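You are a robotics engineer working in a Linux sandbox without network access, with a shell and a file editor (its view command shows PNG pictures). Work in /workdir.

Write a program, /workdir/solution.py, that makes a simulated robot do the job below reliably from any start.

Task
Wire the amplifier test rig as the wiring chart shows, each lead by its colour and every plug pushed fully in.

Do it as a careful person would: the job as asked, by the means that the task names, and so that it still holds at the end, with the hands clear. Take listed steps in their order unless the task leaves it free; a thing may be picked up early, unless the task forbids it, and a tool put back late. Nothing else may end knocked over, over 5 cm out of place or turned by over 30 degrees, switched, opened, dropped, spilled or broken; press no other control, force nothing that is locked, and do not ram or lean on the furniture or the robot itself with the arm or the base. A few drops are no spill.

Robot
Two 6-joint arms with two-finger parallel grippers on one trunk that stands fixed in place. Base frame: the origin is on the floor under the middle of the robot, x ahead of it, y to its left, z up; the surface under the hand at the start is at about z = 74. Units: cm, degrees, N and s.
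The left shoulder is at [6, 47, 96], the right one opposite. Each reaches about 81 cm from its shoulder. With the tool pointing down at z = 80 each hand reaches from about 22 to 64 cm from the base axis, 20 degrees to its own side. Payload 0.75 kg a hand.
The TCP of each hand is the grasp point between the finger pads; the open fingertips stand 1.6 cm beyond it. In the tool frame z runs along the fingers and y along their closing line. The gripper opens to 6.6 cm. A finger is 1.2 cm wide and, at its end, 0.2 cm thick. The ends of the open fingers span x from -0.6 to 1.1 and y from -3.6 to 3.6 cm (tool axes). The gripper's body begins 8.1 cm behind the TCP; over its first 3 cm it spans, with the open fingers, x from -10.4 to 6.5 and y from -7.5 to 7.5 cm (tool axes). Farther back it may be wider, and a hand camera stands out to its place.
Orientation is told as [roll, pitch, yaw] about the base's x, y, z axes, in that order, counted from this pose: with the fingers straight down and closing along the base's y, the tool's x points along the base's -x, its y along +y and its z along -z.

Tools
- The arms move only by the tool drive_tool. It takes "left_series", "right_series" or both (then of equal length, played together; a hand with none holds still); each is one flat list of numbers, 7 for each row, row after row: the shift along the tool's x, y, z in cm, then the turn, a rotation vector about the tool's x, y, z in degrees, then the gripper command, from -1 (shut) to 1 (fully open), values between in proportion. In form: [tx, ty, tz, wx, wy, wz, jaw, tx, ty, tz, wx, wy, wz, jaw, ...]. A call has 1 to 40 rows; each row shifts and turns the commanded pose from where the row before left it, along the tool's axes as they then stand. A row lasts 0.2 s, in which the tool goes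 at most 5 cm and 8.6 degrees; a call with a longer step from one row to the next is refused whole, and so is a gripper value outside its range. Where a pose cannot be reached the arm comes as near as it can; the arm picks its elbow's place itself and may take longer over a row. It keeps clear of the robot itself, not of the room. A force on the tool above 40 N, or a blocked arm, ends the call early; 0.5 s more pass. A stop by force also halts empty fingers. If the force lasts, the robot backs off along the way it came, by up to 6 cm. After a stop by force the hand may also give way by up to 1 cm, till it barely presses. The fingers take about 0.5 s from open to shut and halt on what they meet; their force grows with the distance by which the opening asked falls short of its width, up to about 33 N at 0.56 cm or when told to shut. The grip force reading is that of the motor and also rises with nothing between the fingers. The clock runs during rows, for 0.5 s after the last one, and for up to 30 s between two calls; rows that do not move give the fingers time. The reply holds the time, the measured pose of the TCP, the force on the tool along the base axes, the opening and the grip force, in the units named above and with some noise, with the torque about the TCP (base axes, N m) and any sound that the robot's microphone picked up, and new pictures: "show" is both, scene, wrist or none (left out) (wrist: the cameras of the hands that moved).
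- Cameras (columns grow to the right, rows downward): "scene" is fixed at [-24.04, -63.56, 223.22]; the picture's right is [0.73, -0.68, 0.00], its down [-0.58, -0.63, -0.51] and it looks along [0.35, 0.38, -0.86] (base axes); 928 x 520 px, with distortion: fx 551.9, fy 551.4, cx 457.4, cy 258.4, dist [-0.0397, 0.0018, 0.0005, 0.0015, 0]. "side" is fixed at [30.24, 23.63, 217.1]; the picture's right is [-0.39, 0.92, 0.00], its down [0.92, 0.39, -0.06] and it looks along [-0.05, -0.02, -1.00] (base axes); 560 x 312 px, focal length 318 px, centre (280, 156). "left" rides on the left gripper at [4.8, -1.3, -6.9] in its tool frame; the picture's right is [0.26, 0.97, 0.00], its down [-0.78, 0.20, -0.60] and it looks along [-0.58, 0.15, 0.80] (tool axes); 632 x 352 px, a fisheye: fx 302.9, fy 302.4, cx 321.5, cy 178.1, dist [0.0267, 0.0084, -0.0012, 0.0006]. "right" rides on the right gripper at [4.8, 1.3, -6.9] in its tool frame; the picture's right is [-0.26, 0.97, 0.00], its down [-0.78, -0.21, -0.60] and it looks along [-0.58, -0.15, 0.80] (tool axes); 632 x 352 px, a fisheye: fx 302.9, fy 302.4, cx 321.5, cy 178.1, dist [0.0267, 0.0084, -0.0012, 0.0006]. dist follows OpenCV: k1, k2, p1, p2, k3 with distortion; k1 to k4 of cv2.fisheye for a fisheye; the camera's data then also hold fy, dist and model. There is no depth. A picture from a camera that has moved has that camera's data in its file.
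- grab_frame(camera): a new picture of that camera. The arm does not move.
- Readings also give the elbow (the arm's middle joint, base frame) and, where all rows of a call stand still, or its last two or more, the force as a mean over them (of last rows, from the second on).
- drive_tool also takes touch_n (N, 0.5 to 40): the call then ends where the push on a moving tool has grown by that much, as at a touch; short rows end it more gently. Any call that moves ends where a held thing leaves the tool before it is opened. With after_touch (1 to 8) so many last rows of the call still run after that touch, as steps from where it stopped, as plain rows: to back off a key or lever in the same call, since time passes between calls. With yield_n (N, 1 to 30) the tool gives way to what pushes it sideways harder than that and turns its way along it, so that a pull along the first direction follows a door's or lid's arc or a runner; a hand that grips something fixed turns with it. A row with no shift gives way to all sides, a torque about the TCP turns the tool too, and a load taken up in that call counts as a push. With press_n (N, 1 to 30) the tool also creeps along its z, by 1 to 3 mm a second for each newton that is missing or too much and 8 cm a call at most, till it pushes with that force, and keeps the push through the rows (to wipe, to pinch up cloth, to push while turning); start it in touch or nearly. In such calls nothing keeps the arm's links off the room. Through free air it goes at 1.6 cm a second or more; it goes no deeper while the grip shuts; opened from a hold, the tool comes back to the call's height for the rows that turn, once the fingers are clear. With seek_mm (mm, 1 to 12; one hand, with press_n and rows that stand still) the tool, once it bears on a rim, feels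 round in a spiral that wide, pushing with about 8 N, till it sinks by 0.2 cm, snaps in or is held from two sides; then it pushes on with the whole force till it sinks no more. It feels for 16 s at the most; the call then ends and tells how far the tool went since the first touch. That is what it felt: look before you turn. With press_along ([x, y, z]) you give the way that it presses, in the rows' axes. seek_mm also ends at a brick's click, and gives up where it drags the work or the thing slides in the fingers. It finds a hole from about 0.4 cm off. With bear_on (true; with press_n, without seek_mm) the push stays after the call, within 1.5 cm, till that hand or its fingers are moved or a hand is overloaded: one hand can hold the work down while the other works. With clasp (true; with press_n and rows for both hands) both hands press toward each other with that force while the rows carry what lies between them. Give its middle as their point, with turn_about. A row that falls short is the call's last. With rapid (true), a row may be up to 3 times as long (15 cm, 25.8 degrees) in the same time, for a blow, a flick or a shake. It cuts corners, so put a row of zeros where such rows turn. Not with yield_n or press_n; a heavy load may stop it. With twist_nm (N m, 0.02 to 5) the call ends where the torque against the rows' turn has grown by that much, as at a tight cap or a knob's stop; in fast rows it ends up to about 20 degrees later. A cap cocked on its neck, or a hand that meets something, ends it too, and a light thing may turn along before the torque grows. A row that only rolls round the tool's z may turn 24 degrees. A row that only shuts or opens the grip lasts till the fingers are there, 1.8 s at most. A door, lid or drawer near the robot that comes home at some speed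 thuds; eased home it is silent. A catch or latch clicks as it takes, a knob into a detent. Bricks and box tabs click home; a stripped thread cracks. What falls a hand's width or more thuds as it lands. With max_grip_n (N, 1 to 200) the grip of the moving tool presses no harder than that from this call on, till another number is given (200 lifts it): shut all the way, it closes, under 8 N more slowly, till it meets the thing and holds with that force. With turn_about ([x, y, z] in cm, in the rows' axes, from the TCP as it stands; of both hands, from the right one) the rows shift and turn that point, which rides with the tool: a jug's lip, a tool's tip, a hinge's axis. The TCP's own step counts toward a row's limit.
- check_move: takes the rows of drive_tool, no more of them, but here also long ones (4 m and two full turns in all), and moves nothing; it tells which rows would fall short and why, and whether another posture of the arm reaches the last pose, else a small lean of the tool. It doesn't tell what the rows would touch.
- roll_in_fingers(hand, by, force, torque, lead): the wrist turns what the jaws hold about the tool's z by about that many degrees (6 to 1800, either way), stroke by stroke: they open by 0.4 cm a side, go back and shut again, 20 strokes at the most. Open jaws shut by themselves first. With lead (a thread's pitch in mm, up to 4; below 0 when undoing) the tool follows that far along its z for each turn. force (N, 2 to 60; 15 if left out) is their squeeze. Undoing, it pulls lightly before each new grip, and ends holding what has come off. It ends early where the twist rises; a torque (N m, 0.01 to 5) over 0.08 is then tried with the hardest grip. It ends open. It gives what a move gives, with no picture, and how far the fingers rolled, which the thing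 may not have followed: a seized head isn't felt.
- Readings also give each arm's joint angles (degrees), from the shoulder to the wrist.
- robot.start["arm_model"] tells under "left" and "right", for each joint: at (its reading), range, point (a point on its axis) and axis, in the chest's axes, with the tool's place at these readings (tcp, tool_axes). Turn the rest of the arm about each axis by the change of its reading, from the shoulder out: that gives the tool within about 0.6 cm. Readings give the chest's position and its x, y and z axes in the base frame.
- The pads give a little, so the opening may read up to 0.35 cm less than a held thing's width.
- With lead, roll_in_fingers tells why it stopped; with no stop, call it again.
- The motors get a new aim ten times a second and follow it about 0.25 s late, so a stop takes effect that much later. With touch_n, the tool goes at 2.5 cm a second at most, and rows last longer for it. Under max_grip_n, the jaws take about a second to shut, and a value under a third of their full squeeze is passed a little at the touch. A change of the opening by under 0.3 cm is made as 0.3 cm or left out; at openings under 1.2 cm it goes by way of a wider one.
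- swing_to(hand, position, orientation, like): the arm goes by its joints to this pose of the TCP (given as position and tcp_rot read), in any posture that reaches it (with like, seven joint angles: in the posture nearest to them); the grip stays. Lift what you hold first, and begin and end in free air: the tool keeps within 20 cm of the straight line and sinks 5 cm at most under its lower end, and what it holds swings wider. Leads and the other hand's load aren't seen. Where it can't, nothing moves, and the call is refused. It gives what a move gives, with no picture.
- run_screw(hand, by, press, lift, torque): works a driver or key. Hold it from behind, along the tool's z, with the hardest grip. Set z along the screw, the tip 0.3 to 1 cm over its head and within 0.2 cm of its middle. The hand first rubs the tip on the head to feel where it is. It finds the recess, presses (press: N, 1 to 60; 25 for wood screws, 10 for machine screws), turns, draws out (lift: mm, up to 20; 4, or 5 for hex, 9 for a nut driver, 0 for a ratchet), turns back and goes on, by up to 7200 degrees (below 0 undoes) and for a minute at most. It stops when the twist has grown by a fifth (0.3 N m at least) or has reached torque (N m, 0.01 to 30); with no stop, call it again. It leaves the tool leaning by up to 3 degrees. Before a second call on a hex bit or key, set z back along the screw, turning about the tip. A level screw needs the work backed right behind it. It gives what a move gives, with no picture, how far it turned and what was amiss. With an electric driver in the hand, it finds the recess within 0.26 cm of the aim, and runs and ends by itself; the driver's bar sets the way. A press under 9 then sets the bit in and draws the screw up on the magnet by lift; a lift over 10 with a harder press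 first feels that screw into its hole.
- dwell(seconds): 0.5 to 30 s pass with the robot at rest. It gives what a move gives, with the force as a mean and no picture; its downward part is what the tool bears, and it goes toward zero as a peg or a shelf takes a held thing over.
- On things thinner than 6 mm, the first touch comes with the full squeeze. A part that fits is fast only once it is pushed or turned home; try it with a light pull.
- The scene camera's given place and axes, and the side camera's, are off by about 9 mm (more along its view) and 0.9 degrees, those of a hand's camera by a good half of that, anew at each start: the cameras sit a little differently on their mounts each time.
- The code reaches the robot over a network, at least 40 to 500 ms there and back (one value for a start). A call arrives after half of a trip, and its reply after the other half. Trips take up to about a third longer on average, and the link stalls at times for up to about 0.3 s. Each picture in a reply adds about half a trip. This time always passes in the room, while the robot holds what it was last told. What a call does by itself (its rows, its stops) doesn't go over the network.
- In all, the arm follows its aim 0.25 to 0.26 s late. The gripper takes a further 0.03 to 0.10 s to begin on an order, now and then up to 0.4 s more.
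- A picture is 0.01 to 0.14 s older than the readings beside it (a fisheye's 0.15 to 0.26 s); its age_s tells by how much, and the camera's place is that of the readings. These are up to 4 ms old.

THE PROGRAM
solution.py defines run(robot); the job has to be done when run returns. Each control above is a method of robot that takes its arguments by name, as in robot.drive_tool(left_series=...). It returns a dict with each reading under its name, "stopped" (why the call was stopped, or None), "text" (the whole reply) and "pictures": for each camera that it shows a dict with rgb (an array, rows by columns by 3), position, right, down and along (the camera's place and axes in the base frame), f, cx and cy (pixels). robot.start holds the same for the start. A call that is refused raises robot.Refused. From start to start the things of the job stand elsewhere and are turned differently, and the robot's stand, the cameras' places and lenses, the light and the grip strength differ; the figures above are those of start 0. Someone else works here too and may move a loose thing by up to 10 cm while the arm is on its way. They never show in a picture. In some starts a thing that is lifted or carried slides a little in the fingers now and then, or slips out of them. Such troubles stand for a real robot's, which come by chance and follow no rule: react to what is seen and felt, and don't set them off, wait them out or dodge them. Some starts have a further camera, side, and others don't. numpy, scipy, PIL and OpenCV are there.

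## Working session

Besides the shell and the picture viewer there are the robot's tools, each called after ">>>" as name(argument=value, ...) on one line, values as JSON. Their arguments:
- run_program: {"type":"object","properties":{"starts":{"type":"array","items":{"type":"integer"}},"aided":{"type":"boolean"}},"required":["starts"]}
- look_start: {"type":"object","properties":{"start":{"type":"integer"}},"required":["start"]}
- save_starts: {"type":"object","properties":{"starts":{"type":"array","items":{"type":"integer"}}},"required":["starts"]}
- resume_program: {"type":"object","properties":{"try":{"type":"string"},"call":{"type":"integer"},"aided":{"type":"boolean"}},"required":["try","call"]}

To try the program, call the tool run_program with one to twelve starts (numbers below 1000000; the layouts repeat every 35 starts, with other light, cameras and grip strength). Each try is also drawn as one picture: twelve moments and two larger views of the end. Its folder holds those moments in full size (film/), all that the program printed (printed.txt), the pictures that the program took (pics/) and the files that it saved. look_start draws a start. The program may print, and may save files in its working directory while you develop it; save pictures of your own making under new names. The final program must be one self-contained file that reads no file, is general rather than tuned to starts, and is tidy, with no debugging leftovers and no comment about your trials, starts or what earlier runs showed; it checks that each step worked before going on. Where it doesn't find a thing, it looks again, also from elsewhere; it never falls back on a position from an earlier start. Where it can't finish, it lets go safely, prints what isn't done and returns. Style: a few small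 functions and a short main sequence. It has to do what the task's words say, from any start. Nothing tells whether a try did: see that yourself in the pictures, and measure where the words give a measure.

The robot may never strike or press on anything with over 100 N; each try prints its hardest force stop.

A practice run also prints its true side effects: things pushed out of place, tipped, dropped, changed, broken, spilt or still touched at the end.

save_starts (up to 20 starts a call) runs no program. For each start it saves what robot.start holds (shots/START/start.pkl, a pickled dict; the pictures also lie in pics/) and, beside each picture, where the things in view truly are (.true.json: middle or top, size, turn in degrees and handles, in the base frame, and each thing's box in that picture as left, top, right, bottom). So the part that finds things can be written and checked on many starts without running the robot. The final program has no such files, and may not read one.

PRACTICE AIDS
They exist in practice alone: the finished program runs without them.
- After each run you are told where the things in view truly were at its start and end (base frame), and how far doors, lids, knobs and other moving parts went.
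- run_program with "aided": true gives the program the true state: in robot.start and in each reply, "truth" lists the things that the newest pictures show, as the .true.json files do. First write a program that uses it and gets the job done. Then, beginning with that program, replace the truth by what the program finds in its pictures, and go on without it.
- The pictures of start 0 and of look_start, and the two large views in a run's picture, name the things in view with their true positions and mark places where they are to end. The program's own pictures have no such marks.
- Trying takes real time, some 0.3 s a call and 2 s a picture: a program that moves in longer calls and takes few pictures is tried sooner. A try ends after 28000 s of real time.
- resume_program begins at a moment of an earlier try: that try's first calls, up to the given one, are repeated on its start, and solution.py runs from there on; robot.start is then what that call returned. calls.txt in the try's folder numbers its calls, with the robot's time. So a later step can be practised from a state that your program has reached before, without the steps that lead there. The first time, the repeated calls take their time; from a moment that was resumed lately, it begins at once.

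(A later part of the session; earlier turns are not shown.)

```bash
cd /workdir && cat src/60_leads.py src/90_main.py dev.py build.py exp.py replay.py show.py d1.py
```

```text
# ---------------------------------------------------------------- taking plugs and setting them in

RIM, HALF_IN, HOME = -4.45, -3.45, -2.75
SEARCH = [(27, 58, 97), (38, 58, 97), (19, 58, 97), (27, 38, 95), (33, 72, 95), (22, 70, 92), (43, 46, 93),
          (30, 20, 95), (20, 44, 91)]


def loose(bench, view, plugs):
    """Those of the plugs that lie beside the rig and are not a plugged one seen against the table."""
    eye, kept = view.camera[:3, 3], []
    for plug in plugs:
        middle = placed(plug.pose, (1.35, 0, 0))
        x, y, _ = placed(inv(bench.rig), middle)
        above = placed(inv(bench.rig), middle + (eye - middle) * (SOCKET_Z - RADIUS) / (eye[2] - middle[2]))
        if not (x > -1 and abs(y) < 38) and all(np.hypot(above[0] + 2, above[1] - SOCKETS[socket]) > 2
                                                 for socket, colour in bench.plugged.items() if colour == plug.colour):
            kept.append(plug)
    return kept


def search(bench, arm, colours):
    """Loose plugs of these colours, seen from one place after another."""
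    for spot in SEARCH:
        arm.jaws = 6.6
        goal = shifted(mirrored(arm, spot, pitch=15), y=bench.rig[1, 3])
        move({arm: shifted(arm.tool, z=max(0, TABLE + 11 - arm.tool[2, 3]))})
        move({arm: goal}, look=True)
        view = arm.view()
        yield from loose(bench, view, find_plugs(view, colours, goal[:3, 3] + (6, 0, 0), 22))[:2]


def gripping(pitch):
    """The tool's pose in a plug's frame, with the pads on its body and their ends on the table."""
    tip = placed(hand((0, 0, 0), pitch=pitch), (.78, 0, 1.6))
    return hand((.8 - tip[0], 0, -tip[2] - RADIUS), pitch=pitch)


def over(arm, plug, pitch, up=0):
    """The tool's pose for gripping a lying plug, turned a little where the wrist's range ends."""
    turn = wrapped(heading(plug) - arm.bearing(plug))
    return plug @ pose((1.3, 0, up), yaw=np.clip(turn, -163, 163) - turn) @ pose((-1.3, 0, 0)) @ gripping(pitch)


def look_closely(bench, arm, plug, pitch):
    """The plug's pose from right above it, or None if it is not there."""
    arm.jaws, where = 4.2, plug.pose
    move({arm: over(arm, where, pitch, 6) @ pose((0, 0, -5))})
    for _ in range(3):
        move({arm: over(arm, where, pitch) @ pose((0, 0, -5))}, look=True)
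        view = arm.view()
        found = loose(bench, view, find_plugs(view, [plug.colour], placed(where, (1.35, 0, 0)), 6))
        if not found:
            return None
        last, where = where, min((p.pose for p in found), key=lambda T: norm(difference(T, where)))
        note('close', plug.colour, where[:3, 3], heading(where), 'moved', difference(where, last) * DEG, truth(where))
        if norm(difference(where, last) * (1, 1, 1, 0, 0, 5)) < 1.5:
            return where


def take(arm, plug, pitch):
    """Grip the plug and lift it; gives the tool's pose in the plug's frame, or None."""
    arm.jaws = 2.4
    for up in (2.2, 1.3, .7):
        move({arm: over(arm, plug, pitch, up)})
    move({arm: over(arm, plug, pitch)}, push=(0, 0, -3))
    set_jaws(arm, 0)
    tool, tip = arm.tool, placed(arm.tool, (.78, 0, 1.6))
    held = pose((*placed(tool, (.3, 0, 1.2))[:2], min(tip[2], TABLE + .1) + RADIUS), yaw=heading(tool @ pose(yaw=90)) - 90)
    held = held @ pose((placed(inv(held), plug[:3, 3])[0], 0, 0))
    note('take', arm.opening, 'tip z', tip[2], 'held-plug', difference(held, plug) * DEG, truth(held))
    if not holds(arm):
        set_jaws(arm, 2.4)
    move({arm: shifted(tool, z=3)}, speed=1.5)
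    note('lifted', arm.opening, truth(arm.tool @ inv(tool) @ held))
    return inv(held) @ tool if holds(arm) else None


def holds(arm):
    return arm.jaws == 0 and .8 < arm.opening < 1.2


def at_socket(rig, socket, x, y=0, z=0, roll=0):
    """A plug's pose before its socket, with its rear shoulder at x."""
    return rig @ pose((x, SOCKETS[socket] + y, SOCKET_Z + z), roll=roll)


def carry(bench, arm, grip, socket, roll):
    """Bring the held plug round the front of the rig to where its socket is in view."""
    x, y, _ = placed(inv(bench.rig), (arm.tool @ inv(grip))[:3, 3])
    turn = wrapped(arm.coordinates(arm.tool)[5])
    for goal, look in ((shifted(arm.tool, z=4), False),
                       (bench.rig @ pose((min(x, -12), y - 4 * arm.sign, 9), yaw=turn / 2) @ grip, False),
                       (at_socket(bench.rig, socket, -12, 3 * arm.sign, 6, roll) @ grip, False),
                       (at_socket(bench.rig, socket, -8.5, 0, 6, roll) @ grip, True)):
        if not (move({arm: goal}, speed=3, look=look) and holds(arm)):
            return False
    return True


def set_in(bench, arm, grip, socket, roll):
    """Slide the held plug's pin into the socket until it stays; on the rim, try a little aside."""
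    rig = sight_rig(bench, arm)
    for y, z in ((0, 0), (0, .45), (0, -.45), (.4, 0), (-.4, 0)):
        if rig is None:
            return False
        for gap in (3.5, 2.2, 1.2, .6):
            move({arm: at_socket(rig, socket, RIM - gap, y, z, roll) @ grip})
        note('before', truth(arm.tool @ inv(grip)), 'rel', placed(inv(rig), (arm.tool @ inv(grip))[:3, 3]) - (0, SOCKETS[socket], SOCKET_Z))
        move({arm: at_socket(rig, socket, HALF_IN, y, z, roll) @ grip}, push=(9, 0, 0), speed=.5, look=True)
        if not holds(arm):
            return False
        rig = sight_rig(bench, arm)
        depth = None if rig is None else (inv(rig) @ arm.tool @ inv(grip))[0, 3]
        note('depth', socket, depth, truth(arm.tool @ inv(grip)))
        if depth is not None and depth > HALF_IN - .35:
            return True
    return False


def let_go(arm):
    """Ease off, open a little and draw the fingers back along themselves."""
    move({arm: arm.tool}, push=(0, 0, 0))
    tool = arm.tool
    set_jaws(arm, 2.1)
    move({arm: tool @ pose((0, 0, -3.5))}, speed=1.5)


def put_down(bench, arm, grip):
    """Lay the held plug on the free table in front of the rig's end."""
    spot = bench.rig @ pose((-13, placed(inv(bench.rig), arm.tool[:3, 3])[1] + 5 * arm.sign, RADIUS))
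    move({arm: shifted(arm.tool, x=-3)})
    for up in (5, 1.2, .2):
        move({arm: shifted(spot, z=up) @ grip})
    let_go(arm)


def plug_in(bench, arm, colours):
    """Take one loose plug of these colours and set it into its lead's nearest free socket."""
    for plug in search(bench, arm, colours):
        socket = next(s for s in CHART[plug.colour] if s not in bench.plugged)
        lean = least_lean(arm, lambda pitch, roll: [over(arm, plug.pose, pitch)] + [
            at_socket(bench.rig, socket, x, roll=roll) @ gripping(pitch) for x in (HOME, RIM - 4)], (-25, -15, -5, 3))
        note('=====', plug.colour, socket, lean, plug.pose[:3, 3], heading(plug.pose), truth(plug.pose))
        if lean is None:
            continue
        pitch, roll = lean
        where = look_closely(bench, arm, plug, pitch)
        grip = None if where is None else take(arm, where, pitch)
        if grip is None:
            continue
        if carry(bench, arm, grip, socket, roll) and set_in(bench, arm, grip, socket, roll):
            let_go(arm)
            bench.plugged[socket] = plug.colour
            arm.jaws = 6.6
            move({arm: finger_at(bench.rig, (-6, SOCKETS[socket] + arm.sign * abs(roll) / 8, 11), max(pitch, -15), roll)}, look=True)
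            sight_rig(bench, arm)
            note('after', truth(at_socket(bench.rig, socket, HALF_IN)))
        elif holds(arm):
            put_down(bench, arm, grip)
        return
    raise Unfinished(f'no loose {" or ".join(colours)} plug was found')


def plug_all(bench, arm):
    """Set in both plugs of each lead on this arm's side, one lead after the other."""
    for _ in range(16):
        missing = {colour: sum(s not in bench.plugged for s in sockets) for colour, sockets in CHART.items()
                   if SOCKETS[sockets[0]] * arm.sign > 0}
        colours = [c for c in missing if missing[c] == 1] or [c for c in missing if missing[c]]
        if not colours:
            return park(arm)
        plug_in(bench, arm, colours)
    raise Unfinished(f'the {" and ".join(colours)} plugs would not go in')


def run(robot):
    bench = Bench(robot)
    try:
        survey(bench)
        draw_near(bench, 41)
        park(*bench.arms)
        for arm in bench.arms:
            plug_all(bench, arm)
    except Unfinished as trouble:
        print('Not done:', trouble)


# ======================= development harness
import pickle, os, traceback, time as _time
DEG = np.array([1, 1, 1, 57.3, 57.3, 57.3])
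np.set_printoptions(precision=2, suppress=True, linewidth=250)
class Rec:
    def __init__(s, robot, replay=None, upto=0, out='.'):
        s.r = robot; s.n = 0; s.old = []; s.f = open(out + '/log.pkl', 'wb'); s.notes = open(out + '/notes.txt', 'w'); s.times = open(out + '/times.txt', 'w'); s.Refused = getattr(robot, 'Refused', ValueError)
        if replay:
            with open(replay + '/log.pkl', 'rb') as f:
                try:
                    while len(s.old) <= upto: s.old.append(pickle.load(f))
                except EOFError: pass
        s.start = s.last = s.old[0][2] if s.old else robot.start; s.truth = []; s.dump('start', {}, s.start)
    def dump(s, name, kw, res): pickle.dump((name, kw, res), s.f); s.f.flush()
    def __getattr__(s, name):
        def call(**kw):
            s.n += 1
            if s.n < len(s.old):
                res = s.old[s.n][2]; s.old[s.n - 1] = None
                o = s.old[s.n][1]
                if any(k not in o or np.shape(o[k]) != np.shape(kw[k]) or (np.ndim(kw[k]) and np.abs(np.subtract(o[k], kw[k])).max() > .05) for k in kw): note('REPLAY DIFFERS')
            elif s.r is None: raise SystemExit
            else:
                t0 = _time.time(); res = getattr(s.r, name)(**kw)
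                print(s.n, round(_time.time() - t0, 1), round(res.get('time', 0) - s.last.get('time', 0), 1), len(res.get('pictures', {})), file=s.times, flush=True)
            s.dump(name, kw, res); s.last = res
            if res.get('pictures'): s.truth = res.get('truth', [])
            if res.get('stopped'): note('STOPPED', res['stopped'][:150])
            ex = [l for l in res.get('text', '').split('\n') if l and not l.startswith(('left_', 'right_', 'chest', 'time', 'stopped', 'left joints', 'right joints'))]
            if ex: note('TEXT', ' | '.join(ex)[:200])
            return res
        return call
def note(*a):
    f = lambda v: f'{v:.2f}' if isinstance(v, (float, np.floating)) else str(v)
    print(REC.n, f"t{REC.last.get('time', 0):.0f}", *map(f, a), file=REC.notes, flush=True)
def truth(T):
    c = placed(T, (1.75, 0, 0)); ts = [t for t in REC.last.get('truth', []) if 'plug' in t['name']]
    if not ts: return ''
    t = min(ts, key=lambda t: norm(t['centre'] - c))
    return f"TRUE d{placed(inv(T), t['centre']) - (1.75, 0, 0)} yaw{wrapped(t['yaw'] + 90 - heading(T)):.0f} tilt{t['tilt']}"
def force(arm): return np.array(REC.last.get(arm.side + '_mean force', REC.last[arm.side + '_ft_force']))
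_run = run
def run(robot, out='.'):
    global REC
    REC = Rec(robot, *REPLAY, out=out); t0 = _time.time()
    try: _run(REC)
    except SystemExit: pass
    except Exception: print(traceback.format_exc()[-900:])
    print('calls', REC.n, 'sim', REC.last.get('time'), 'real', round(_time.time() - t0))
"""build.py [final | FOLDER CALL]"""
import sys,glob,re,os
src=''.join(open(f).read() for f in sorted(glob.glob('/workdir/src/*.py')))
if sys.argv[1:]==['final']:
    src=''.join(l for l in src.splitlines(True) if not l.lstrip().startswith('note('))
else:
    rp=('/workdir/runs/'+sys.argv[1],int(sys.argv[2])) if len(sys.argv)>2 else (None,0)
    if os.environ.get('EXP'): src+='\n\n'+open('/workdir/exp.py').read()
    src+=open('/workdir/dev.py').read()+f'REPLAY = {rp}\n'
open('/workdir/solution.py','w').write(src); compile(src,'solution.py','exec'); print(len(src.splitlines()),'lines')
def wiggle(arm, ay, az, n=8, turns=2):
    t = np.arange(n * turns + 1) * 2 * np.pi / n
    env = np.minimum(1, np.minimum(t, t[::-1]) / 1.5)
    spots = np.c_[0 * t, ay * np.cos(t * .75) * env, az * np.sin(t) * env]
    R = arm.forward(arm.command)[0][:3, :3]
    rows = [float(v) for s in list(np.diff(spots, axis=0) @ R) + [np.zeros(3)] for v in (*s, 0, 0, 0, -1)]
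    r = arm.robot.drive_tool(show='wrist', **{arm.side + '_series': rows}); arm.read(r)
def set_in(bench, arm, grip, socket, roll):
    rig = sight_rig(bench, arm)
    def report(tag):
        now = sight_rig(bench, arm)
        if now is None: return -9
        rel = placed(inv(now), (arm.tool @ inv(grip))[:3, 3]) - (0, SOCKETS[socket], SOCKET_Z)
        note('step', tag, 'rel', rel, 'rigmoved', (inv(at_socket(rig, socket, 0)) @ at_socket(now, socket, 0))[:3, 3], 'F', force(arm), truth(arm.tool @ inv(grip)))
        return rel[0]
    for y, z in ((0, 0), (.1, -.25), (.3, -.05), (.1, .15), (-.1, -.05), (.1, -.05), (.25, -.2), (0, .1)):
        note('TRIAL', y, z)
        for gap in (2.2, 1.2, .6):
            move({arm: at_socket(rig, socket, RIM - gap, y, z, roll) @ grip})
        note('step before', placed(inv(rig), (arm.tool @ inv(grip))[:3, 3]) - (0, SOCKETS[socket], SOCKET_Z))
        move({arm: at_socket(rig, socket, HALF_IN, y, z, roll) @ grip}, push=(3, 0, 0), speed=.5, look=True)
        for k in range(2):
            if report(k) > -3.6: break
            wiggle(arm, .3, .7)
        else: report(2)
        move({arm: at_socket(rig, socket, RIM - .3, y, z, roll) @ grip}, push=(0, 0, 0), speed=.5)
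        move({arm: at_socket(rig, socket, RIM - 3.5, y, z, roll) @ grip}, speed=1, look=True)
        rig = sight_rig(bench, arm)
    raise SystemExit
"""replay.py FOLDER [CALL]: run src offline against a log -> /tmp/rp/notes.txt"""
import sys,glob,os
os.makedirs('/tmp/rp',exist_ok=True)
exec(''.join(open(f).read() for f in sorted(glob.glob('/workdir/src/*.py')))+open('/workdir/dev.py').read())
REPLAY=('/workdir/runs/'+sys.argv[1],int(sys.argv[2]) if len(sys.argv)>2 else 10**6)
run(None,'/tmp/rp')
import sys
from lg import *; from mont import *
run=sys.argv[1]; run=int(run) if run.isdigit() else 'runs/'+run; ks=eval(sys.argv[2]); cols=int(sys.argv[3]) if len(sys.argv)>3 else 3
sides=sys.argv[4].split(',') if len(sys.argv)>4 else ('left','right')
L=log(run); ims=[];lab=[]
for k in ks:
    r=L[k][2]; P=r.get('pictures',{sides[0]:r} if 'rgb' in r else {})
    for c,p in P.items():
        if c in sides: ims.append(p['rgb'][::-1,::-1,::-1].copy()); lab.append(f'{k} {c}')
mont(ims,cols,'v/a.png',lab)
import sys,glob,os
os.makedirs('/tmp/rp',exist_ok=True)
exec(''.join(open(f).read() for f in sorted(glob.glob('/workdir/src/*.py')))+open('/workdir/dev.py').read())
REPLAY=('/workdir/runs/020_start0',10**6)
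_move=move
def move(goals,push=None,**o):
    arm=next(iter(goals)); q0,c0,l0=arm.joints,arm.command,arm.lag.copy(); want=arm.solve(goals[arm])-arm.offsets
    r=_move(goals,push,**o); D=np.degrees
    if REC.n in [*range(33,37),*range(79,83),*range(102,106),*range(125,129),*range(150,154),*range(173,177),23,24,25]: print(REC.n,'way',D(want-q0),'dcmd',D(arm.command-c0),'lag',D(arm.joints-arm.command),'err',D(arm.joints-want))
    return r
run(None,'/tmp/rp')
```

View /workdir/start0/pics/000_scene.png

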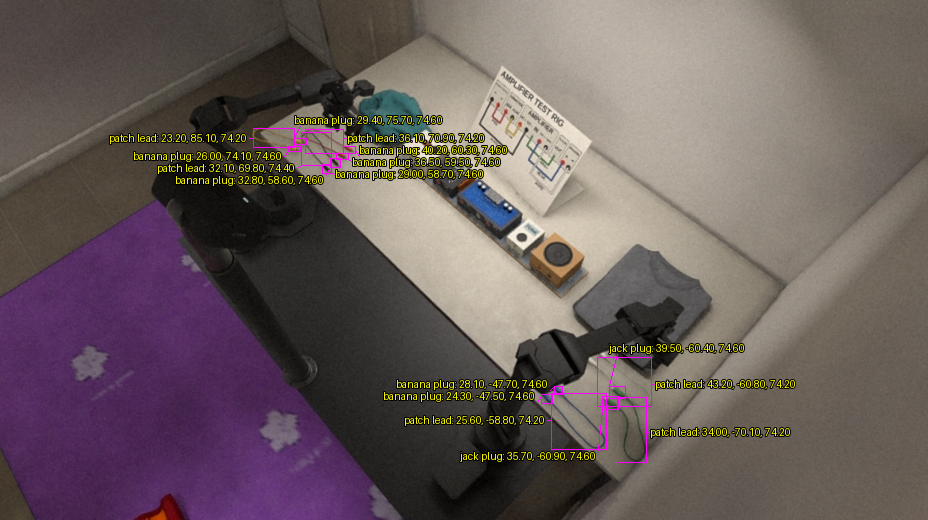

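```bash
cd /workdir && ls runs && cat runs/020_start0/notes.txt | grep -v cand | cut -c1-220 | sed -n 1,140p
```

```text
003_start0
004_start0
005_start0
006_start0
007_start0
008_start0
009_start0
010_start0
011_start0
012_start0
013_start0
014_start0
015_start0
016_start0
017_start0
018_start0
019_start1
019_start10
019_start14
019_start19
019_start23
019_start33
019_start34
019_start7
020_start0
021_start0
022_start0
1 t2 TEXT left joints allow a turn about the tool's z of: [180.0, -160.0] | right joints allow a turn about the tool's z of: [160.0, -180.0]
1 t2 move l [27. 42. 98.  0.  5. -0.] err [ 0.08 -0.01  0.06 -0.3  -0.5   0.22] w 6.59
1 t2 move r [ 27. -42.  98.   0.   5.   0.] err [-0.32 -0.    0.09  0.1  -0.3  -0.31] w 6.59
1 t2 mount left 0.65 [ 5.2  -1.76 -7.13]
1 t2 mount right 0.78 [ 4.21  0.95 -6.19]
2 t5 TEXT left joints allow a turn about the tool's z of: [220.0, -120.0] | right joints allow a turn about the tool's z of: [120.0, -220.0]
2 t5 move l [ 36.  22.  97.   0. -15.  -0.] err [ 0.17  0.1  -0.08  0.58 -0.4  -0.34] w 6.59
2 t5 move r [ 36. -22.  97.   0. -15.  -0.] err [ 0.16 -0.01 -0.18 -0.67 -0.7  -0.09] w 6.59
2 t5 rigfit (10, 16, 2) 406.72 0.43 [ 3.73  6.45  0.16 -1.16 -0.08 -1.34]
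2 t5 calib [50.65  7.2  74.  ] -1.62 [ 0.   -0.12 -0.08 -0.76  0.95 -0.26] [0. 0. 0. 0. 0. 0.] cost 0.84
2 t5 rigfit (10, 16, 2) 320.40 0.53 [ 1.69  0.31  1.08  1.58 -0.79 -0.33]
2 t5 calib [50.84  7.33 74.  ] -0.88 [ 0.09 -0.04 -0.14 -0.87  1.04  0.56] [ 0.96  0.07  0.01 -0.34  1.4  -0.42] cost 3.88
3 t12 TEXT left joints allow a turn about the tool's z of: [240.0, -110.0] | right joints allow a turn about the tool's z of: [90.0, -260.0]
3 t12 move l [ 41.24  33.48  93.    -0.   -10.    34.12] err [-0.01 -0.12 -0.   -0.36 -0.02  0.38] w 6.59
3 t12 move r [ 40.45 -18.52  93.     0.   -10.   -35.88] err [-0.04  0.04  0.15 -0.12 -0.49 -0.16] w 6.59
3 t12 rigfit (2.5, 2.5, 1) 182.74 0.48 [-0.11  0.06  0.06 -0.05 -0.04  0.11]
3 t12 calib [50.76  7.33 74.  ] -0.48 [ 0.37 -0.04 -0.14 -0.93  1.21  1.19] [ 0.77  0.06  0.02 -0.31  1.29 -0.97] cost 4.86
3 t12 rigfit (2.5, 2.5, 1) 180.24 0.55 [-0.2   0.03 -0.2  -0.25  0.24 -0.14]
3 t12 calib [50.75  7.31 74.  ] -0.45 [ 0.42 -0.04 -0.14 -0.94  1.22  1.28] [ 0.5  -0.03  0.1  -0.25  1.09 -1.36] cost 9.41
4 t17 TEXT left joints allow a turn about the tool's z of: [150.0, -190.0] | right joints allow a turn about the tool's z of: [170.0, -170.0]
4 t17 move l [ 39.92  28.4   92.    -0.   -10.   -45.45] err [-0.34  0.12 -0.36  0.38  0.53 -0.59] w 6.59
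4 t17 move r [ 39.59 -13.6   92.     0.   -10.    44.55] err [-0.49 -0.19 -0.49 -0.79  0.83 -0.05] w 6.59
4 t17 rigfit (2.5, 2.5, 1) 299.41 0.43 [-0.25 -0.32  0.24 -0.72  0.5  -0.24]
4 t17 calib [50.82  7.26 74.  ] -0.56 [ 0.36  0.05 -0.11 -1.11  0.93  1.2 ] [ 0.47 -0.02  0.1  -0.25  1.1  -1.27] cost 24.82
4 t17 rigfit (2.5, 2.5, 1) 414.33 0.51 [-0.05  0.07  0.02  0.23  0.19 -0.07]
4 t17 calib [50.83  7.25 74.  ] -0.49 [ 0.4   0.06 -0.12 -1.12  0.94  1.31] [ 0.43 -0.03  0.1  -0.36  1.08 -1.37] cost 27.10
5 t20 TEXT left joints allow a turn about the tool's z of: [220.0, -130.0] | right joints allow a turn about the tool's z of: [100.0, -250.0]
5 t20 move l [ 35.98  24.38  86.   -15.   -25.    -0.49] err [ 0.11  0.11 -0.02  0.51 -0.43 -0.35] w 6.59
5 t20 move r [ 35.69  -9.62  86.    15.   -25.    -0.49] err [ 0.47 -0.41 -0.31 -0.77 -0.7  -0.17] w 6.59
5 t20 rigfit (2.5, 2.5, 1) 366.41 0.45 [ 0.36  0.13  0.03  0.03 -0.82 -0.01]
5 t20 calib [50.83  7.2  73.99] -0.35 [ 0.76  0.05 -0.02 -1.39  0.9   1.99] [ 0.32 -0.04  0.12 -0.36  1.06 -1.6 ] cost 34.12
5 t20 rigfit (2.5, 2.5, 1) 325.26 0.49 [ 0.34 -0.3  -0.07 -0.2  -0.37 -0.36]
5 t20 calib [50.85  7.25 73.99] -0.39 [ 0.68  0.03  0.02 -1.39  0.86  1.89] [ 0.59 -0.05  0.27 -0.67  0.8  -1.16] cost 43.38
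6 t24 TEXT left joints allow a turn about the tool's z of: [80.0, -260.0] | right joints allow a turn about the tool's z of: [230.0, -110.0]
6 t24 move l [ 36.15  52.35  89.99   0.   -15.   -60.39] err [ 0.25 -0.03  0.92 -0.54 -1.32  0.23] w 6.59
6 t24 move r [ 35.54 -37.65  89.99  -0.   -15.    59.61] err [-0.18 -0.04 -0.02 -0.18  0.06 -0.19] w 6.59
6 t24 rigfit (2.5, 2.5, 1) 271.09 0.40 [-0.46 -0.63  0.78 -1.07  0.2  -0.33]
6 t24 calib [50.97  7.07 73.99] -0.38 [ 0.77  0.33 -0.23 -1.48  0.65  2.04] [ 0.34 -0.12  0.4  -0.69  0.7  -1.38] cost 77.12
6 t24 rigfit (2.5, 2.5, 1) 326.64 0.51 [ 0.27  0.11  0.47  0.48 -0.27 -0.21]
6 t24 calib [50.96  7.05 73.99] -0.37 [ 0.8   0.34 -0.24 -1.48  0.67  2.08] [ 0.43 -0.15  0.51 -0.89  0.66 -1.21] cost 86.27
7 t28 TEXT left joints allow a turn about the tool's z of: [210.0, -130.0] | right joints allow a turn about the tool's z of: [110.0, -230.0]
7 t28 move l [ 42.17  39.1   86.99  10.   -20.    -0.37] err [ 0.18 -0.15  0.14 -0.09 -0.65 -0.37] w 6.59
7 t28 move r [ 41.75 -24.9   86.99 -10.   -20.    -0.37] err [ 0.19 -0.26  0.03 -0.8  -0.71 -0.06] w 6.59
7 t28 rigfit (2.5, 2.5, 1) 158.93 0.43 [ 0.06  0.07  0.1  -0.15 -0.42 -0.09]
7 t28 calib [50.95  7.06 73.99] -0.38 [ 0.8   0.32 -0.19 -1.47  0.62  2.04] [ 0.45 -0.14  0.5  -0.89  0.67 -1.18] cost 89.00
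7 t28 rigfit (2.5, 2.5, 1) 143.27 0.54 [-0.01 -0.02 -0.05 -0.08 -0.4   0.02]
7 t28 calib [50.94  7.05 73.99] -0.41 [ 0.81  0.32 -0.19 -1.47  0.62  2.03] [ 0.46 -0.16  0.52 -0.87  0.69 -1.16] cost 90.38
8 t31 TEXT left joints allow a turn about the tool's z of: [180.0, -160.0] | right joints allow a turn about the tool's z of: [130.0, -210.0]
8 t31 move l [ 54.16  38.02  88.99   0.   -20.    -0.41] err [-0.02 -0.08 -0.09 -0.19  0.39  0.21] w 0.00
8 t31 move r [ 53.72 -23.97  88.99   0.   -20.    -0.41] err [-0.16 -0.11  0.04 -0.72  0.25 -0.  ] w 0.00
9 t32 TEXT left joints allow a turn about the tool's z of: [180.0, -160.0] | right joints allow a turn about the tool's z of: [140.0, -200.0]
9 t32 move l [ 63.16  37.96  85.99   0.   -20.    -0.41] err [-0.28 -0.   -0.12  0.06  0.73  0.13] w 0.00
9 t32 move r [ 62.72 -24.04  85.99   0.   -20.    -0.41] err [-0.19 -0.21 -0.11 -0.22  0.44 -0.33] w 0.00
10 t33 TEXT left joints allow a turn about the tool's z of: [180.0, -160.0] | right joints allow a turn about the tool's z of: [140.0, -200.0]
10 t33 move l [ 64.46  37.95  83.99   0.   -20.    -0.41] err [-0.01  0.01  0.06  0.04  0.34  0.12] w 0.00
10 t33 move r [ 64.02 -24.05  83.99   0.   -20.    -0.41] err [ 0.07 -0.05  0.03  0.16  0.15  0.12] w 0.00
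11 t34 TEXT left joints allow a turn about the tool's z of: [180.0, -160.0] | right joints allow a turn about the tool's z of: [140.0, -200.0]
11 t34 move l [ 64.46  37.95  81.39   0.   -20.    -0.41] err [ 0.35  0.2   0.33 -0.03 -0.85  0.22] w 0.00
11 t34 move r [ 64.02 -24.05  81.39   0.   -20.    -0.41] err [ 0.24 -0.29 -0.05 -0.98 -0.32  0.04] w 0.00
12 t36 TEXT left joints allow a turn about the tool's z of: [180.0, -160.0] | right joints allow a turn about the tool's z of: [140.0, -200.0]
12 t36 move l [ 62.44  37.97  81.39   0.   -20.    -0.37] err [-0.13  0.27 -0.92  0.35  0.53  0.34] w 0.00
12 t36 move r [ 62.04 -24.03  81.39   0.   -20.    -0.37] err [ 0.23 -0.48 -0.64 -0.32 -0.15 -0.19] w 0.00
13 t39 TEXT left joints allow a turn about the tool's z of: [190.0, -160.0] | right joints allow a turn about the tool's z of: [130.0, -210.0]
13 t39 move l [ 53.3   38.05  81.4   -0.   -20.    -0.  ] err [-0.25  0.15 -0.73  0.13  1.    0.12] w 0.00
13 t39 move r [ 53.3  -23.95  81.4   -0.   -20.    -0.  ] err [ 0.26 -0.68 -0.5  -0.8  -0.54 -0.29] w 0.00
14 t40 TEXT left joints allow a turn about the tool's z of: [190.0, -160.0] | right joints allow a turn about the tool's z of: [130.0, -210.0]
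14 t40 move l [ 54.5   38.05  81.6    0.   -20.     0.  ] err [-0.1   0.02  0.05  0.05  0.32 -0.59] w 0.00
14 t40 move r [ 54.5  -23.95  81.6    0.   -20.    -0.  ] err [ 0.21 -0.07  0.24 -0.04 -0.14 -0.24] w 0.00
15 t42 TEXT left joints allow a turn about the tool's z of: [190.0, -160.0] | right joints allow a turn about the tool's z of: [130.0, -210.0]
15 t42 move l [ 54.    38.05  89.     0.   -20.    -0.  ] err [-0.2   0.05 -0.88  0.29  0.99 -0.54] w 0.00
15 t42 move r [ 54.   -23.95  89.     0.   -20.     0.  ] err [-0.17 -0.05 -1.31 -0.6   1.06  0.14] w 0.00
16 t43 TEXT left joints allow a turn about the tool's z of: [190.0, -160.0]
16 t43 move l [ 53.8   38.09  88.12   0.3  -19.01  -0.64] err [ 0.06 -0.03  0.12  0.   -0.1   0.1 ] w 0.00
17 t45 TEXT left joints allow a turn about the tool's z of: [210.0, -130.0]
17 t45 move l [ 34.    29.05  93.     0.   -10.     0.  ] err [ 0.18  0.23 -0.1   0.69  0.04 -0.1 ] w 0.00
17 t45 rigfit (3, 3, 0) 247.79 0.32 [-0.38 -0.18  0.01 -0.14 -0.1   0.21]
18 t48 TEXT left joints allow a turn about the tool's z of: [160.0, -180.0] | right joints allow a turn about the tool's z of: [180.0, -160.0]
18 t48 move l [28. 52. 96.  0. 10.  0.] err [-0.42 -0.26  0.05 -0.95 -0.01  0.19] w 0.00
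18 t48 move r [ 28. -52.  96.   0.  10.   0.] err [ 0.12  0.23  0.23  0.45 -0.44 -0.15] w 0.00
19 t50 TEXT left joints allow a turn about the tool's z of: [160.0, -180.0]
19 t50 move l [27.58 51.74 96.05 -0.96  9.99  0.02] err [ 0.    0.02  0.01  0.1  -0.   -0.02] w 6.59
20 t52 TEXT left joints allow a turn about the tool's z of: [140.0, -210.0]
20 t52 move l [27.  64.9 97.   0.  15.  -0. ] err [-0.16  0.02  0.03 -0.15 -0.04 -0.41] w 6.59
20 t52 ===== yellow COM (-25, np.int64(0)) [25.38 75.4  74.55] -66.13 TRUE d[-0.31  0.04  0.05] yaw0 tilt90
21 t56 TEXT left joints allow a turn about the tool's z of: [30.0, -320.0]
21 t56 move l [ 24.86  76.57  86.31   0.   -25.   -66.13] err [ 0.27  0.03 -0.29 -0.43 -0.81  0.1 ] w 4.19
22 t58 TEXT left joints allow a turn about the tool's z of: [20.0, -320.0]
22 t58 move l [ 24.86  76.57  80.31   0.   -25.   -66.13] err [ 0.4  -0.15  0.15 -0.49 -0.69  0.01] w 4.19
22 t58 close yellow [25.21 75.78 74.55] -66.46 moved [-0.17  0.38  0.    0.    0.   -0.33] TRUE d[0.1  0.05 0.05] yaw0 tilt90
23 t59 TEXT left joints allow a turn about the tool's z of: [20.0, -320.0]
23 t59 move l [ 25.55  75.02  77.98   0.   -25.   -66.46] err [ 0.41 -0.13  0.13 -0.13 -0.94  0.28] w 2.40
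24 t60 TEXT left joints allow a turn about the tool's z of: [20.0, -320.0]
24 t60 move l [ 25.55  75.02  77.08   0.   -25.   -66.46] err [ 0.1  -0.07 -0.01  0.    0.06  0.03] w 2.40
25 t61 TEXT left joints allow a turn about the tool's z of: [20.0, -320.0]
25 t61 move l [ 25.55  75.02  76.48   0.   -25.   -66.46] err [ 0.45  0.08  0.06  0.01 -0.83  0.5 ] w 2.40
26 t62 TEXT left joints allow a turn about the tool's z of: [20.0, -320.0]
26 t62 move l [ 25.55  75.02  75.78   0.   -25.   -66.46] err [-0.09 -0.07 -0.17 -0.28  0.11 -0.27] w 2.40
27 t64 TEXT left joints allow a turn about the tool's z of: [20.0, -320.0]
27 t64 take 1.02 tip z 73.82 held-plug [-0.15 -0.06 -0.18  0.    0.   -0.22] TRUE d[ 0.11 -0.01  0.23] yaw-0 tilt90
28 t66 TEXT left joints allow a turn about the tool's z of: [20.0, -320.0]
28 t66 move l [ 25.41  74.94  78.6   -0.34 -25.21 -66.53] err [-0.18 -0.34 -0.59 -1.29  0.44  0.07] w 1.02
28 t66 lifted 1.02 TRUE d[ 0.14 -0.04  0.2 ] yaw-0 tilt91
29 t67 TEXT left joints allow a turn about the tool's z of: [30.0, -320.0]
29 t67 move l [ 25.24  74.59  82.01  -1.36 -26.21 -66.01] err [-0.17 -0.22 -0.13 -0.64  0.52 -0.01] w 1.02
30 t69 TEXT left joints allow a turn about the tool's z of: [50.0, -300.0]
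30 t69 move l [ 25.62  70.89  84.23  -0.34 -25.21 -32.66] err [ 0.21  0.13  0.37  0.12 -0.67  0.88] w 1.02
31 t73 TEXT left joints allow a turn about the tool's z of: [260.0, -90.0]
31 t73 move l [ 29.39  23.85  85.47  -0.34 -25.21   0.35] err [ 0.21  0.14  0.51 -0.33 -0.79 -0.67] w 1.02
32 t75 TEXT left joints allow a turn about the tool's z of: [250.0, -90.0]
32 t75 move l [ 32.9   20.86  85.47  -0.34 -25.21   0.35] err [ 0.1   0.24 -0.06  0.17 -0.17  0.29] w 1.02
32 t75 rigfit (1.5, 1.5, 0) 252.15 0.34 [ 0.05  0.03 -0.01 -0.07 -0.08 -0.13]
33 t76 TEXT left joints allow a turn about the tool's z of: [270.0, -80.0]
33 t76 move l [ 33.52  20.91  79.43  -0.41 -25.29   0.25] err [ 0.44 -0.26  0.24 -0.24 -0.55  0.28] w 1.02
34 t78 TEXT left joints allow a turn about the tool's z of: [260.0, -80.0]
34 t78 move l [ 34.82  20.91  79.43  -0.41 -25.29   0.25] err [ 0.07 -0.33  0.11 -0.1  -0.   -0.16] w 1.02
35 t79 TEXT left joints allow a turn about the tool's z of: [260.0, -80.0]
35 t79 move l [ 35.82  20.92  79.43  -0.41 -25.29   0.25] err [-0.04  0.04 -0.03 -0.08  0.13 -0.16] w 1.02
36 t80 TEXT left joints allow a turn about the tool's z of: [260.0, -80.0]
36 t80 move l [ 36.42  20.92  79.44  -0.41 -25.29   0.25] err [-0.05  0.05 -0.01  0.02  0.24  0.29] w 1.02
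36 t80 before TRUE d[0.43 0.04 0.11] yaw-0 tilt90 rel [-5.1   0.04 -0.01]
37 t82 TEXT left joints allow a turn about the tool's z of: [260.0, -90.0]
37 t82 move l [ 38.02  20.92  79.44  -0.41 -25.29   0.25] err [-0.07  0.04  0.06 -0.31  0.18  0.64] w 1.02
37 t82 rigfit (1.5, 1.5, 0) 113.89 0.23 [ 0.43  0.04 -0.05  0.05 -0.04 -0.47]
37 t82 depth COM -4.06 TRUE d[0.45 0.04 0.04] yaw-1 tilt90
38 t84 TEXT left joints allow a turn about the tool's z of: [260.0, -80.0]
38 t84 move l [ 34.06  21.01  79.88  -0.28 -25.25  -0.28] err [-0.05  0.15 -0.22  0.69  0.33 -0.27] w 1.02
39 t85 TEXT left joints allow a turn about the tool's z of: [260.0, -80.0]
39 t85 move l [ 35.36  21.    79.88  -0.28 -25.25  -0.28] err [ 0.03 -0.07  0.02  0.08  0.28  0.25] w 1.02
40 t86 TEXT left joints allow a turn about the tool's z of: [260.0, -90.0]
40 t86 move l [ 36.36  21.    79.88  -0.28 -25.25  -0.28] err [ 0.08  0.07 -0.08  0.28 -0.08 -0.77] w 1.02
41 t87 TEXT left joints allow a turn about the tool's z of: [260.0, -90.0]
41 t87 move l [ 36.96  20.99  79.88  -0.28 -25.25  -0.28] err [-0.24  0.08 -0.09  0.02  0.42  0.62] w 1.02
41 t87 before TRUE d[0.39 0.02 0.15] yaw-0 tilt90 rel [-5.3   0.07  0.37]
42 t89 TEXT left joints allow a turn about the tool's z of: [250.0, -90.0]
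42 t89 move l [ 38.56  20.98  79.88  -0.28 -25.25  -0.28] err [-0.05  0.13  0.05 -0.59  0.28  0.84] w 1.02
42 t89 rigfit (1.5, 1.5, 0) 127.27 0.26 [ 0.86 -0.02 -0.05  0.04 -0.05 -1.1 ]
42 t89 depth COM -4.63 TRUE d[ 0.4 -0.   0.1] yaw-0 tilt90
43 t91 TEXT left joints allow a turn about the tool's z of: [270.0, -80.0]
43 t91 move l [ 35.18  21.13  78.97  -0.3  -25.26  -1.37] err [-0.2   0.22 -0.24 -0.12  0.21  0.42] w 1.02
44 t92 TEXT left joints allow a turn about the tool's z of: [260.0, -80.0]
```

```bash
cd /workdir && grep -E "step|TRIAL|STOP" runs/021_start0/notes.txt | cut -c1-200; echo; grep -E "step|TRIAL|STOP" runs/022_start0/notes.txt | cut -c1-200; echo; grep -E "before|depth|=====|after|STOP" runs/020_start0/notes.txt | cut -c1-160
```

```text
32 t75 TRIAL 0.12 -0.08
36 t89 step -4.60 rel [-4.52 -0.01 -0.08] rigmoved [-0.02  0.07 -0.06] F [-8.23  8.05  4.07] TRUE d[0.47 0.04 0.13] yaw0 tilt91
37 t91 step -4.30 rel [-4.28  0.   -0.03] rigmoved [ 0.06  0.04 -0.  ] F [-8.45  7.35  4.44] TRUE d[0.45 0.04 0.12] yaw-0 tilt91
38 t93 step -4.00 rel [-4.2   0.01 -0.03] rigmoved [ 0.07  0.05 -0.03] F [-10.11   7.34   5.18] TRUE d[0.46 0.03 0.15] yaw0 tilt91
39 t95 step -3.70 rel [-4.06 -0.01 -0.11] rigmoved [ 0.15  0.07 -0.03] F [-15.24  10.7    8.09] TRUE d[0.43 0.03 0.13] yaw-0 tilt93
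40 t97 step -3.40 rel [-4.05 -0.04 -0.11] rigmoved [ 0.17  0.06 -0.05] F [-19.65  12.11  10.  ] TRUE d[0.4  0.05 0.16] yaw-0 tilt93
41 t99 step -3.10 rel [-3.86 -0.04 -0.18] rigmoved [ 0.15  0.04 -0.05] F [-21.55  12.98  10.02] TRUE d[0.43 0.09 0.23] yaw1 tilt94
42 t101 step -2.80 rel [-3.8  -0.06 -0.21] rigmoved [ 0.6   0.04 -0.04] F [-16.8   10.43   7.81] TRUE d[0.43 0.07 0.24] yaw0 tilt95
43 t103 step -2.50 rel [-3.79 -0.07 -0.19] rigmoved [ 0.63  0.05 -0.06] F [-21.84  12.05  10.2 ] TRUE d[0.38 0.07 0.16] yaw0 tilt94
44 t106 TRIAL 0.12 -0.25
48 t112 step -4.60 rel [-4.67  0.08 -0.15] rigmoved [ 0.05 -0.01 -0.06] F [-7.91  8.92  3.54] TRUE d[ 0.44 -0.01  0.15] yaw0 tilt95
49 t114 step -4.30 rel [-4.33  0.02 -0.26] rigmoved [ 0.04 -0.01 -0.04] F [-8.76  9.03  2.5 ] TRUE d[0.41 0.02 0.14] yaw-0 tilt95
50 t116 step -4.00 rel [-4.23  0.05 -0.28] rigmoved [ 0.08 -0.02 -0.06] F [-11.96   9.2    5.25] TRUE d[0.38 0.01 0.18] yaw0 tilt95
51 t118 step -3.70 rel [-4.18  0.   -0.26] rigmoved [ 0.08 -0.01 -0.08] F [-16.2   12.26   7.43] TRUE d[0.42 0.02 0.19] yaw-0 tilt95
52 t120 step -3.40 rel [-4.1  -0.01 -0.3 ] rigmoved [ 0.15 -0.01 -0.06] F [-19.09  10.57   9.92] TRUE d[0.37 0.03 0.21] yaw-0 tilt96
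53 t122 step -3.10 rel [-4.08 -0.04 -0.35] rigmoved [ 0.15 -0.01 -0.07] F [-21.37  10.01  11.8 ] TRUE d[0.35 0.06 0.27] yaw1 tilt97
54 t124 step -2.80 rel [-4.06 -0.07 -0.42] rigmoved [ 0.65 -0.03 -0.09] F [-15.65   9.06   7.05] TRUE d[0.34 0.06 0.25] yaw1 tilt98
55 t126 step -2.50 rel [-4.05 -0.03 -0.44] rigmoved [ 0.95 -0.09 -0.07] F [-20.32  11.64   7.67] TRUE d[0.33 0.06 0.25] yaw1 tilt98
56 t128 TRIAL -0.10 -0.08
60 t134 step -4.60 rel [-4.57  0.01 -0.05] rigmoved [ 0.02 -0.03 -0.06] F [-8.09  8.63  3.  ] TRUE d[0.42 0.03 0.25] yaw1 tilt98
61 t136 step -4.30 rel [-4.56 -0.1  -0.1 ] rigmoved [ 0.05 -0.   -0.07] F [-10.44   7.8    5.92] TRUE d[0.38 0.07 0.21] yaw1 tilt98
62 t138 step -4.00 rel [-4.44  0.02 -0.33] rigmoved [ 0.06 -0.04 -0.06] F [-11.85   8.47   3.35] TRUE d[0.33 0.02 0.25] yaw-0 tilt97
63 t140 step -3.70 rel [-4.24  0.03 -0.39] rigmoved [ 0.04 -0.   -0.03] F [-11.69   8.1    0.06] TRUE d[0.36 0.06 0.27] yaw-0 tilt97
64 t142 step -3.40 rel [-4.15 -0.   -0.42] rigmoved [ 0.38 -0.03 -0.08] F [-15.36  10.64   5.3 ] TRUE d[0.43 0.07 0.24] yaw0 tilt98
65 t144 step -3.10 rel [-4.11 -0.03 -0.38] rigmoved [ 0.4  -0.03  0.  ] F [-11.97   6.93  -7.82] TRUE d[0.37 0.1  0.24] yaw-0 tilt97
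66 t146 step -2.80 rel [-4.05 -0.02 -0.37] rigmoved [ 0.93 -0.06 -0.09] F [-16.78  10.8    6.4 ] TRUE d[0.38 0.11 0.22] yaw0 tilt97
67 t148 step -2.50 rel [-4.01 -0.11 -0.33] rigmoved [ 0.93 -0.02 -0.05] F [-12.19   5.23  -6.61] TRUE d[0.34 0.02 0.24] yaw0 tilt96
68 t151 TRIAL 0.12 0.12
72 t156 step -4.60 rel [-4.62  0.24  0.24] rigmoved [ 0.02 -0.   -0.08] F [-8.01  6.89  4.  ] TRUE d[0.42 0.   0.16] yaw-0 tilt95
73 t158 step -4.30 rel [-4.58  0.19  0.27] rigmoved [ 0.06 -0.   -0.1 ] F [-13.54   9.9    5.81] TRUE d[0.34 0.04 0.17] yaw0 tilt95
74 t160 step -4.00 rel [-4.57  0.12  0.08] rigmoved [ 0.31 -0.04 -0.09] F [-16.24  10.49   6.03] TRUE d[0.39 0.07 0.25] yaw0 tilt95
75 t162 step -3.70 rel [-4.46  0.04 -0.17] rigmoved [ 0.29 -0.04 -0.07] F [-16.79   8.84   4.11] TRUE d[0.39 0.03 0.2 ] yaw-0 tilt96
76 t164 step -3.40 rel [-4.4   0.03 -0.09] rigmoved [ 0.58  0.01 -0.05] F [-11.01   3.59  -6.83] TRUE d[0.34 0.09 0.18] yaw0 tilt93
77 t166 step -3.10 rel [-4.09  0.08 -0.15] rigmoved [ 0.58  0.01 -0.12] F [-13.67   6.84   2.92] TRUE d[0.34 0.06 0.21] yaw-0 tilt93
78 t168 step -2.80 rel [-4.02 -0.02 -0.07] rigmoved [ 0.58  0.05 -0.05] F [-14.27   7.08  -7.59] TRUE d[ 0.37 -0.02  0.17] yaw-0 tilt92
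79 t170 step -2.50 rel [-3.63 -0.01 -0.06] rigmoved [ 0.58  0.05 -0.11] F [-17.22   9.72   5.91] TRUE d[0.37 0.09 0.11] yaw-0 tilt92

32 t75 TRIAL 0 0
35 t86 step before [-4.62 -0.25  0.23]
36 t88 step 0 rel [-4.63 -0.52  0.19] rigmoved [ 0.97  0.05 -0.04] F [-16.06   8.54   4.78] TRUE d[ 0.39 -0.    0.15] yaw0 tilt91
37 t92 step 1 rel [-4.1  -0.12 -0.14] rigmoved [ 0.95  0.04 -0.03] F [-2.8  1.5  0.4] TRUE d[0.37 0.08 0.17] yaw1 tilt93
38 t97 step 2 rel [-4.07 -0.1  -0.16] rigmoved [ 0.99  0.03 -0.03] F [-2.8  2.1  0.2] TRUE d[0.41 0.08 0.19] yaw-0 tilt93
40 t101 TRIAL 0.10 -0.25
43 t104 step before [-5.03  0.13 -0.22]
44 t106 step 0 rel [-4.08 -0.02 -0.19] rigmoved [ 0.38 -0.04 -0.05] F [-16.    10.21   6.99] TRUE d[0.41 0.02 0.19] yaw-0 tilt94
45 t111 step 1 rel [-4.02 -0.05 -0.5 ] rigmoved [ 0.48 -0.03 -0.14] F [-6.3  1.6  1.9] TRUE d[0.34 0.03 0.29] yaw-0 tilt99
46 t115 step 2 rel [-4.01 -0.06 -0.52] rigmoved [ 0.49 -0.02 -0.12] F [-10.1   4.7   3.1] TRUE d[0.32 0.03 0.3 ] yaw-0 tilt99
48 t119 TRIAL 0.30 -0.05
51 t123 step before [-4.95  0.35  0.01]
52 t125 step 0 rel [-4.54  0.3   0.04] rigmoved [ 0.64 -0.06 -0.06] F [-16.63   9.44   7.83] TRUE d[0.38 0.04 0.28] yaw0 tilt98
53 t129 step 1 rel [-4.23  0.04 -0.48] rigmoved [ 0.59 -0.06 -0.05] F [-3.9  0.7 -2.1] TRUE d[0.32 0.05 0.29] yaw0 tilt98
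54 t133 step 2 rel [-4.17  0.04 -0.45] rigmoved [ 0.59 -0.06 -0.08] F [-3.8 -0.2 -1.5] TRUE d[0.37 0.04 0.29] yaw-1 tilt98
56 t137 TRIAL 0.10 0.15
59 t141 step before [-5.11  0.14  0.05]
60 t143 step 0 rel [-4.53  0.05  0.22] rigmoved [ 0.89 -0.02 -0.09] F [-16.27   9.1    6.46] TRUE d[0.37 0.   0.32] yaw0 tilt99
61 t147 step 1 rel [-4.36  0.14 -0.46] rigmoved [ 0.83 -0.02 -0.09] F [-7.5  3.3 -2.2] TRUE d[0.26 0.1  0.51] yaw0 tilt107
62 t152 step 2 rel [-4.34  0.23 -0.5 ] rigmoved [ 0.82 -0.05 -0.11] F [-8.4  5.2 -2. ] TRUE d[0.24 0.12 0.46] yaw1 tilt109
64 t156 TRIAL -0.10 -0.05
67 t159 step before [-5.14 -0.06 -0.1 ]
68 t161 step 0 rel [-4.15 -0.08 -0.24] rigmoved [ 0.08  0.02 -0.08] F [-19.89  11.16   4.77] TRUE d[0.2  0.05 0.6 ] yaw0 tilt116
69 t166 step 1 rel [-3.89  0.03 -0.54] rigmoved [ 0.22  0.03 -0.08] F [-8.4  4.5 -2.1] TRUE d[0.09 0.03 0.68] yaw0 tilt124
70 t170 step 2 rel [-3.87  0.23 -0.57] rigmoved [ 0.26  0.02 -0.07] F [-6.2  1.7 -1.3] TRUE d[0.03 0.03 0.7 ] yaw0 tilt125
72 t174 TRIAL 0.10 -0.05
75 t178 step before [-5.07  0.09 -0.03]
76 t180 step 0 rel [-3.78  0.17 -0.12] rigmoved [ 0.06  0.   -0.08] F [-15.55  10.74   6.6 ] TRUE d[0.05 0.08 0.74] yaw-0 tilt127
77 t184 step 1 rel [-3.63  0.28 -0.68] rigmoved [ 0.   -0.01 -0.08] F [-3.1  2.5 -3.3] TRUE d[0.04 0.12 0.81] yaw-1 tilt131
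78 t188 step 2 rel [-3.6   0.27 -0.67] rigmoved [ 0.03 -0.02 -0.09] F [-1.7  0.5 -4. ] TRUE d[-0.01  0.12  0.81] yaw0 tilt132
80 t192 TRIAL 0.25 -0.20
83 t196 step before [-5.2   0.22 -0.25]
84 t198 step 0 rel [-3.39  0.2  -0.02] rigmoved [ 0.03  0.02 -0.07] F [-11.13   7.88   5.58] TRUE d[-0.01  0.06  0.84] yaw-1 tilt133
86 t202 TRIAL 0 0.10
89 t206 step before [-5.13  0.04  0.07]
90 t208 step 0 rel [-3.38 -0.    0.21] rigmoved [ 0.05 -0.02 -0.16] F [-8.64  7.3   4.12] TRUE d[-0.01  0.07  0.82] yaw-0 tilt133

20 t52 ===== yellow COM (-25, np.int64(0)) [25.38 75.4  74.55] -66.13 TRUE d[-0.31  0.04  0.05] yaw0 tilt90
36 t80 before TRUE d[0.43 0.04 0.11] yaw-0 tilt90 rel [-5.1   0.04 -0.01]
37 t82 depth COM -4.06 TRUE d[0.45 0.04 0.04] yaw-1 tilt90
41 t87 before TRUE d[0.39 0.02 0.15] yaw-0 tilt90 rel [-5.3   0.07  0.37]
42 t89 depth COM -4.63 TRUE d[ 0.4 -0.   0.1] yaw-0 tilt90
46 t94 before TRUE d[0.39 0.01 0.08] yaw0 tilt90 rel [-5.02 -0.1  -0.49]
47 t96 depth COM -4.63 TRUE d[0.43 0.11 0.08] yaw0 tilt91
51 t102 before TRUE d[0.38 0.1  0.1 ] yaw-0 tilt91 rel [-5.1   0.39  0.02]
52 t104 depth COM -4.05 TRUE d[0.42 0.1  0.16] yaw-1 tilt92
56 t109 before TRUE d[0.46 0.09 0.18] yaw-0 tilt92 rel [-4.96 -0.41 -0.05]
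57 t111 depth COM -4.60 TRUE d[0.46 0.04 0.14] yaw0 tilt93
66 t126 ===== red supply + (-15, np.int64(0)) [39.92 61.73 74.55] -76.26 TRUE d[-0.29 -0.07  0.05] yaw-2 tilt90
82 t152 before TRUE d[0.28 0.14 0.07] yaw-0 tilt90 rel [-5.22 -0.03  0.06]
83 t154 depth supply + -3.43 TRUE d[0.31 0.18 0.1 ] yaw0 tilt90
87 t160 after TRUE d[0.39 0.25 0.06] yaw-0 tilt90
89 t164 ===== red 10A (-5, np.int64(0)) [33.02 62.52 74.55] 63.15 TRUE d[0.23 0.25 0.05] yaw177 tilt88
105 t190 before TRUE d[ 0.4   0.09 -0.07] yaw179 tilt89 rel [-5.04  0.02 -0.05]
106 t192 depth 10A -3.44 TRUE d[ 0.37  0.1  -0.03] yaw179 tilt89
110 t200 after TRUE d[0.43 0.15 0.16] yaw180 tilt89
112 t205 ===== black supply - (-15, np.int64(0)) [29.04 60.21 74.55] -87.76 TRUE d[-0.24 -0.1   0.05] yaw-0 tilt90
128 t231 before TRUE d[0.21 0.09 0.07] yaw-0 tilt91 rel [-5.16 -0.04  0.01]
129 t233 depth supply - -3.42 TRUE d[0.26 0.12 0.05] yaw-0 tilt90
133 t240 after TRUE d[0.24 0.16 0.06] yaw-0 tilt90
137 t247 ===== black DC - (-15, np.int64(0)) [34.79 54.06 74.55] 58.62 TRUE d[0.38 0.23 0.05] yaw1 tilt90
153 t273 before TRUE d[ 0.5   0.09 -0.01] yaw-0 tilt90 rel [-4.84  0.16 -0.05]
154 t276 depth DC - -3.56 TRUE d[ 0.51  0.06 -0.01] yaw0 tilt90
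158 t283 after TRUE d[0.48 0.09 0.06] yaw-0 tilt90
160 t288 ===== yellow COM (3, np.int64(0)) [23.95 41.48 74.55] 49.50 TRUE d[0.38 0.3  0.05] yaw1 tilt90
176 t312 before TRUE d[0.34 0.09 0.16] yaw-0 tilt90 rel [-5.28  0.3  -0.05]
177 t315 depth COM -3.46 TRUE d[0.34 0.13 0.1 ] yaw-0 tilt90
181 t321 after TRUE d[0.36 0.17 0.06] yaw-0 tilt90
```

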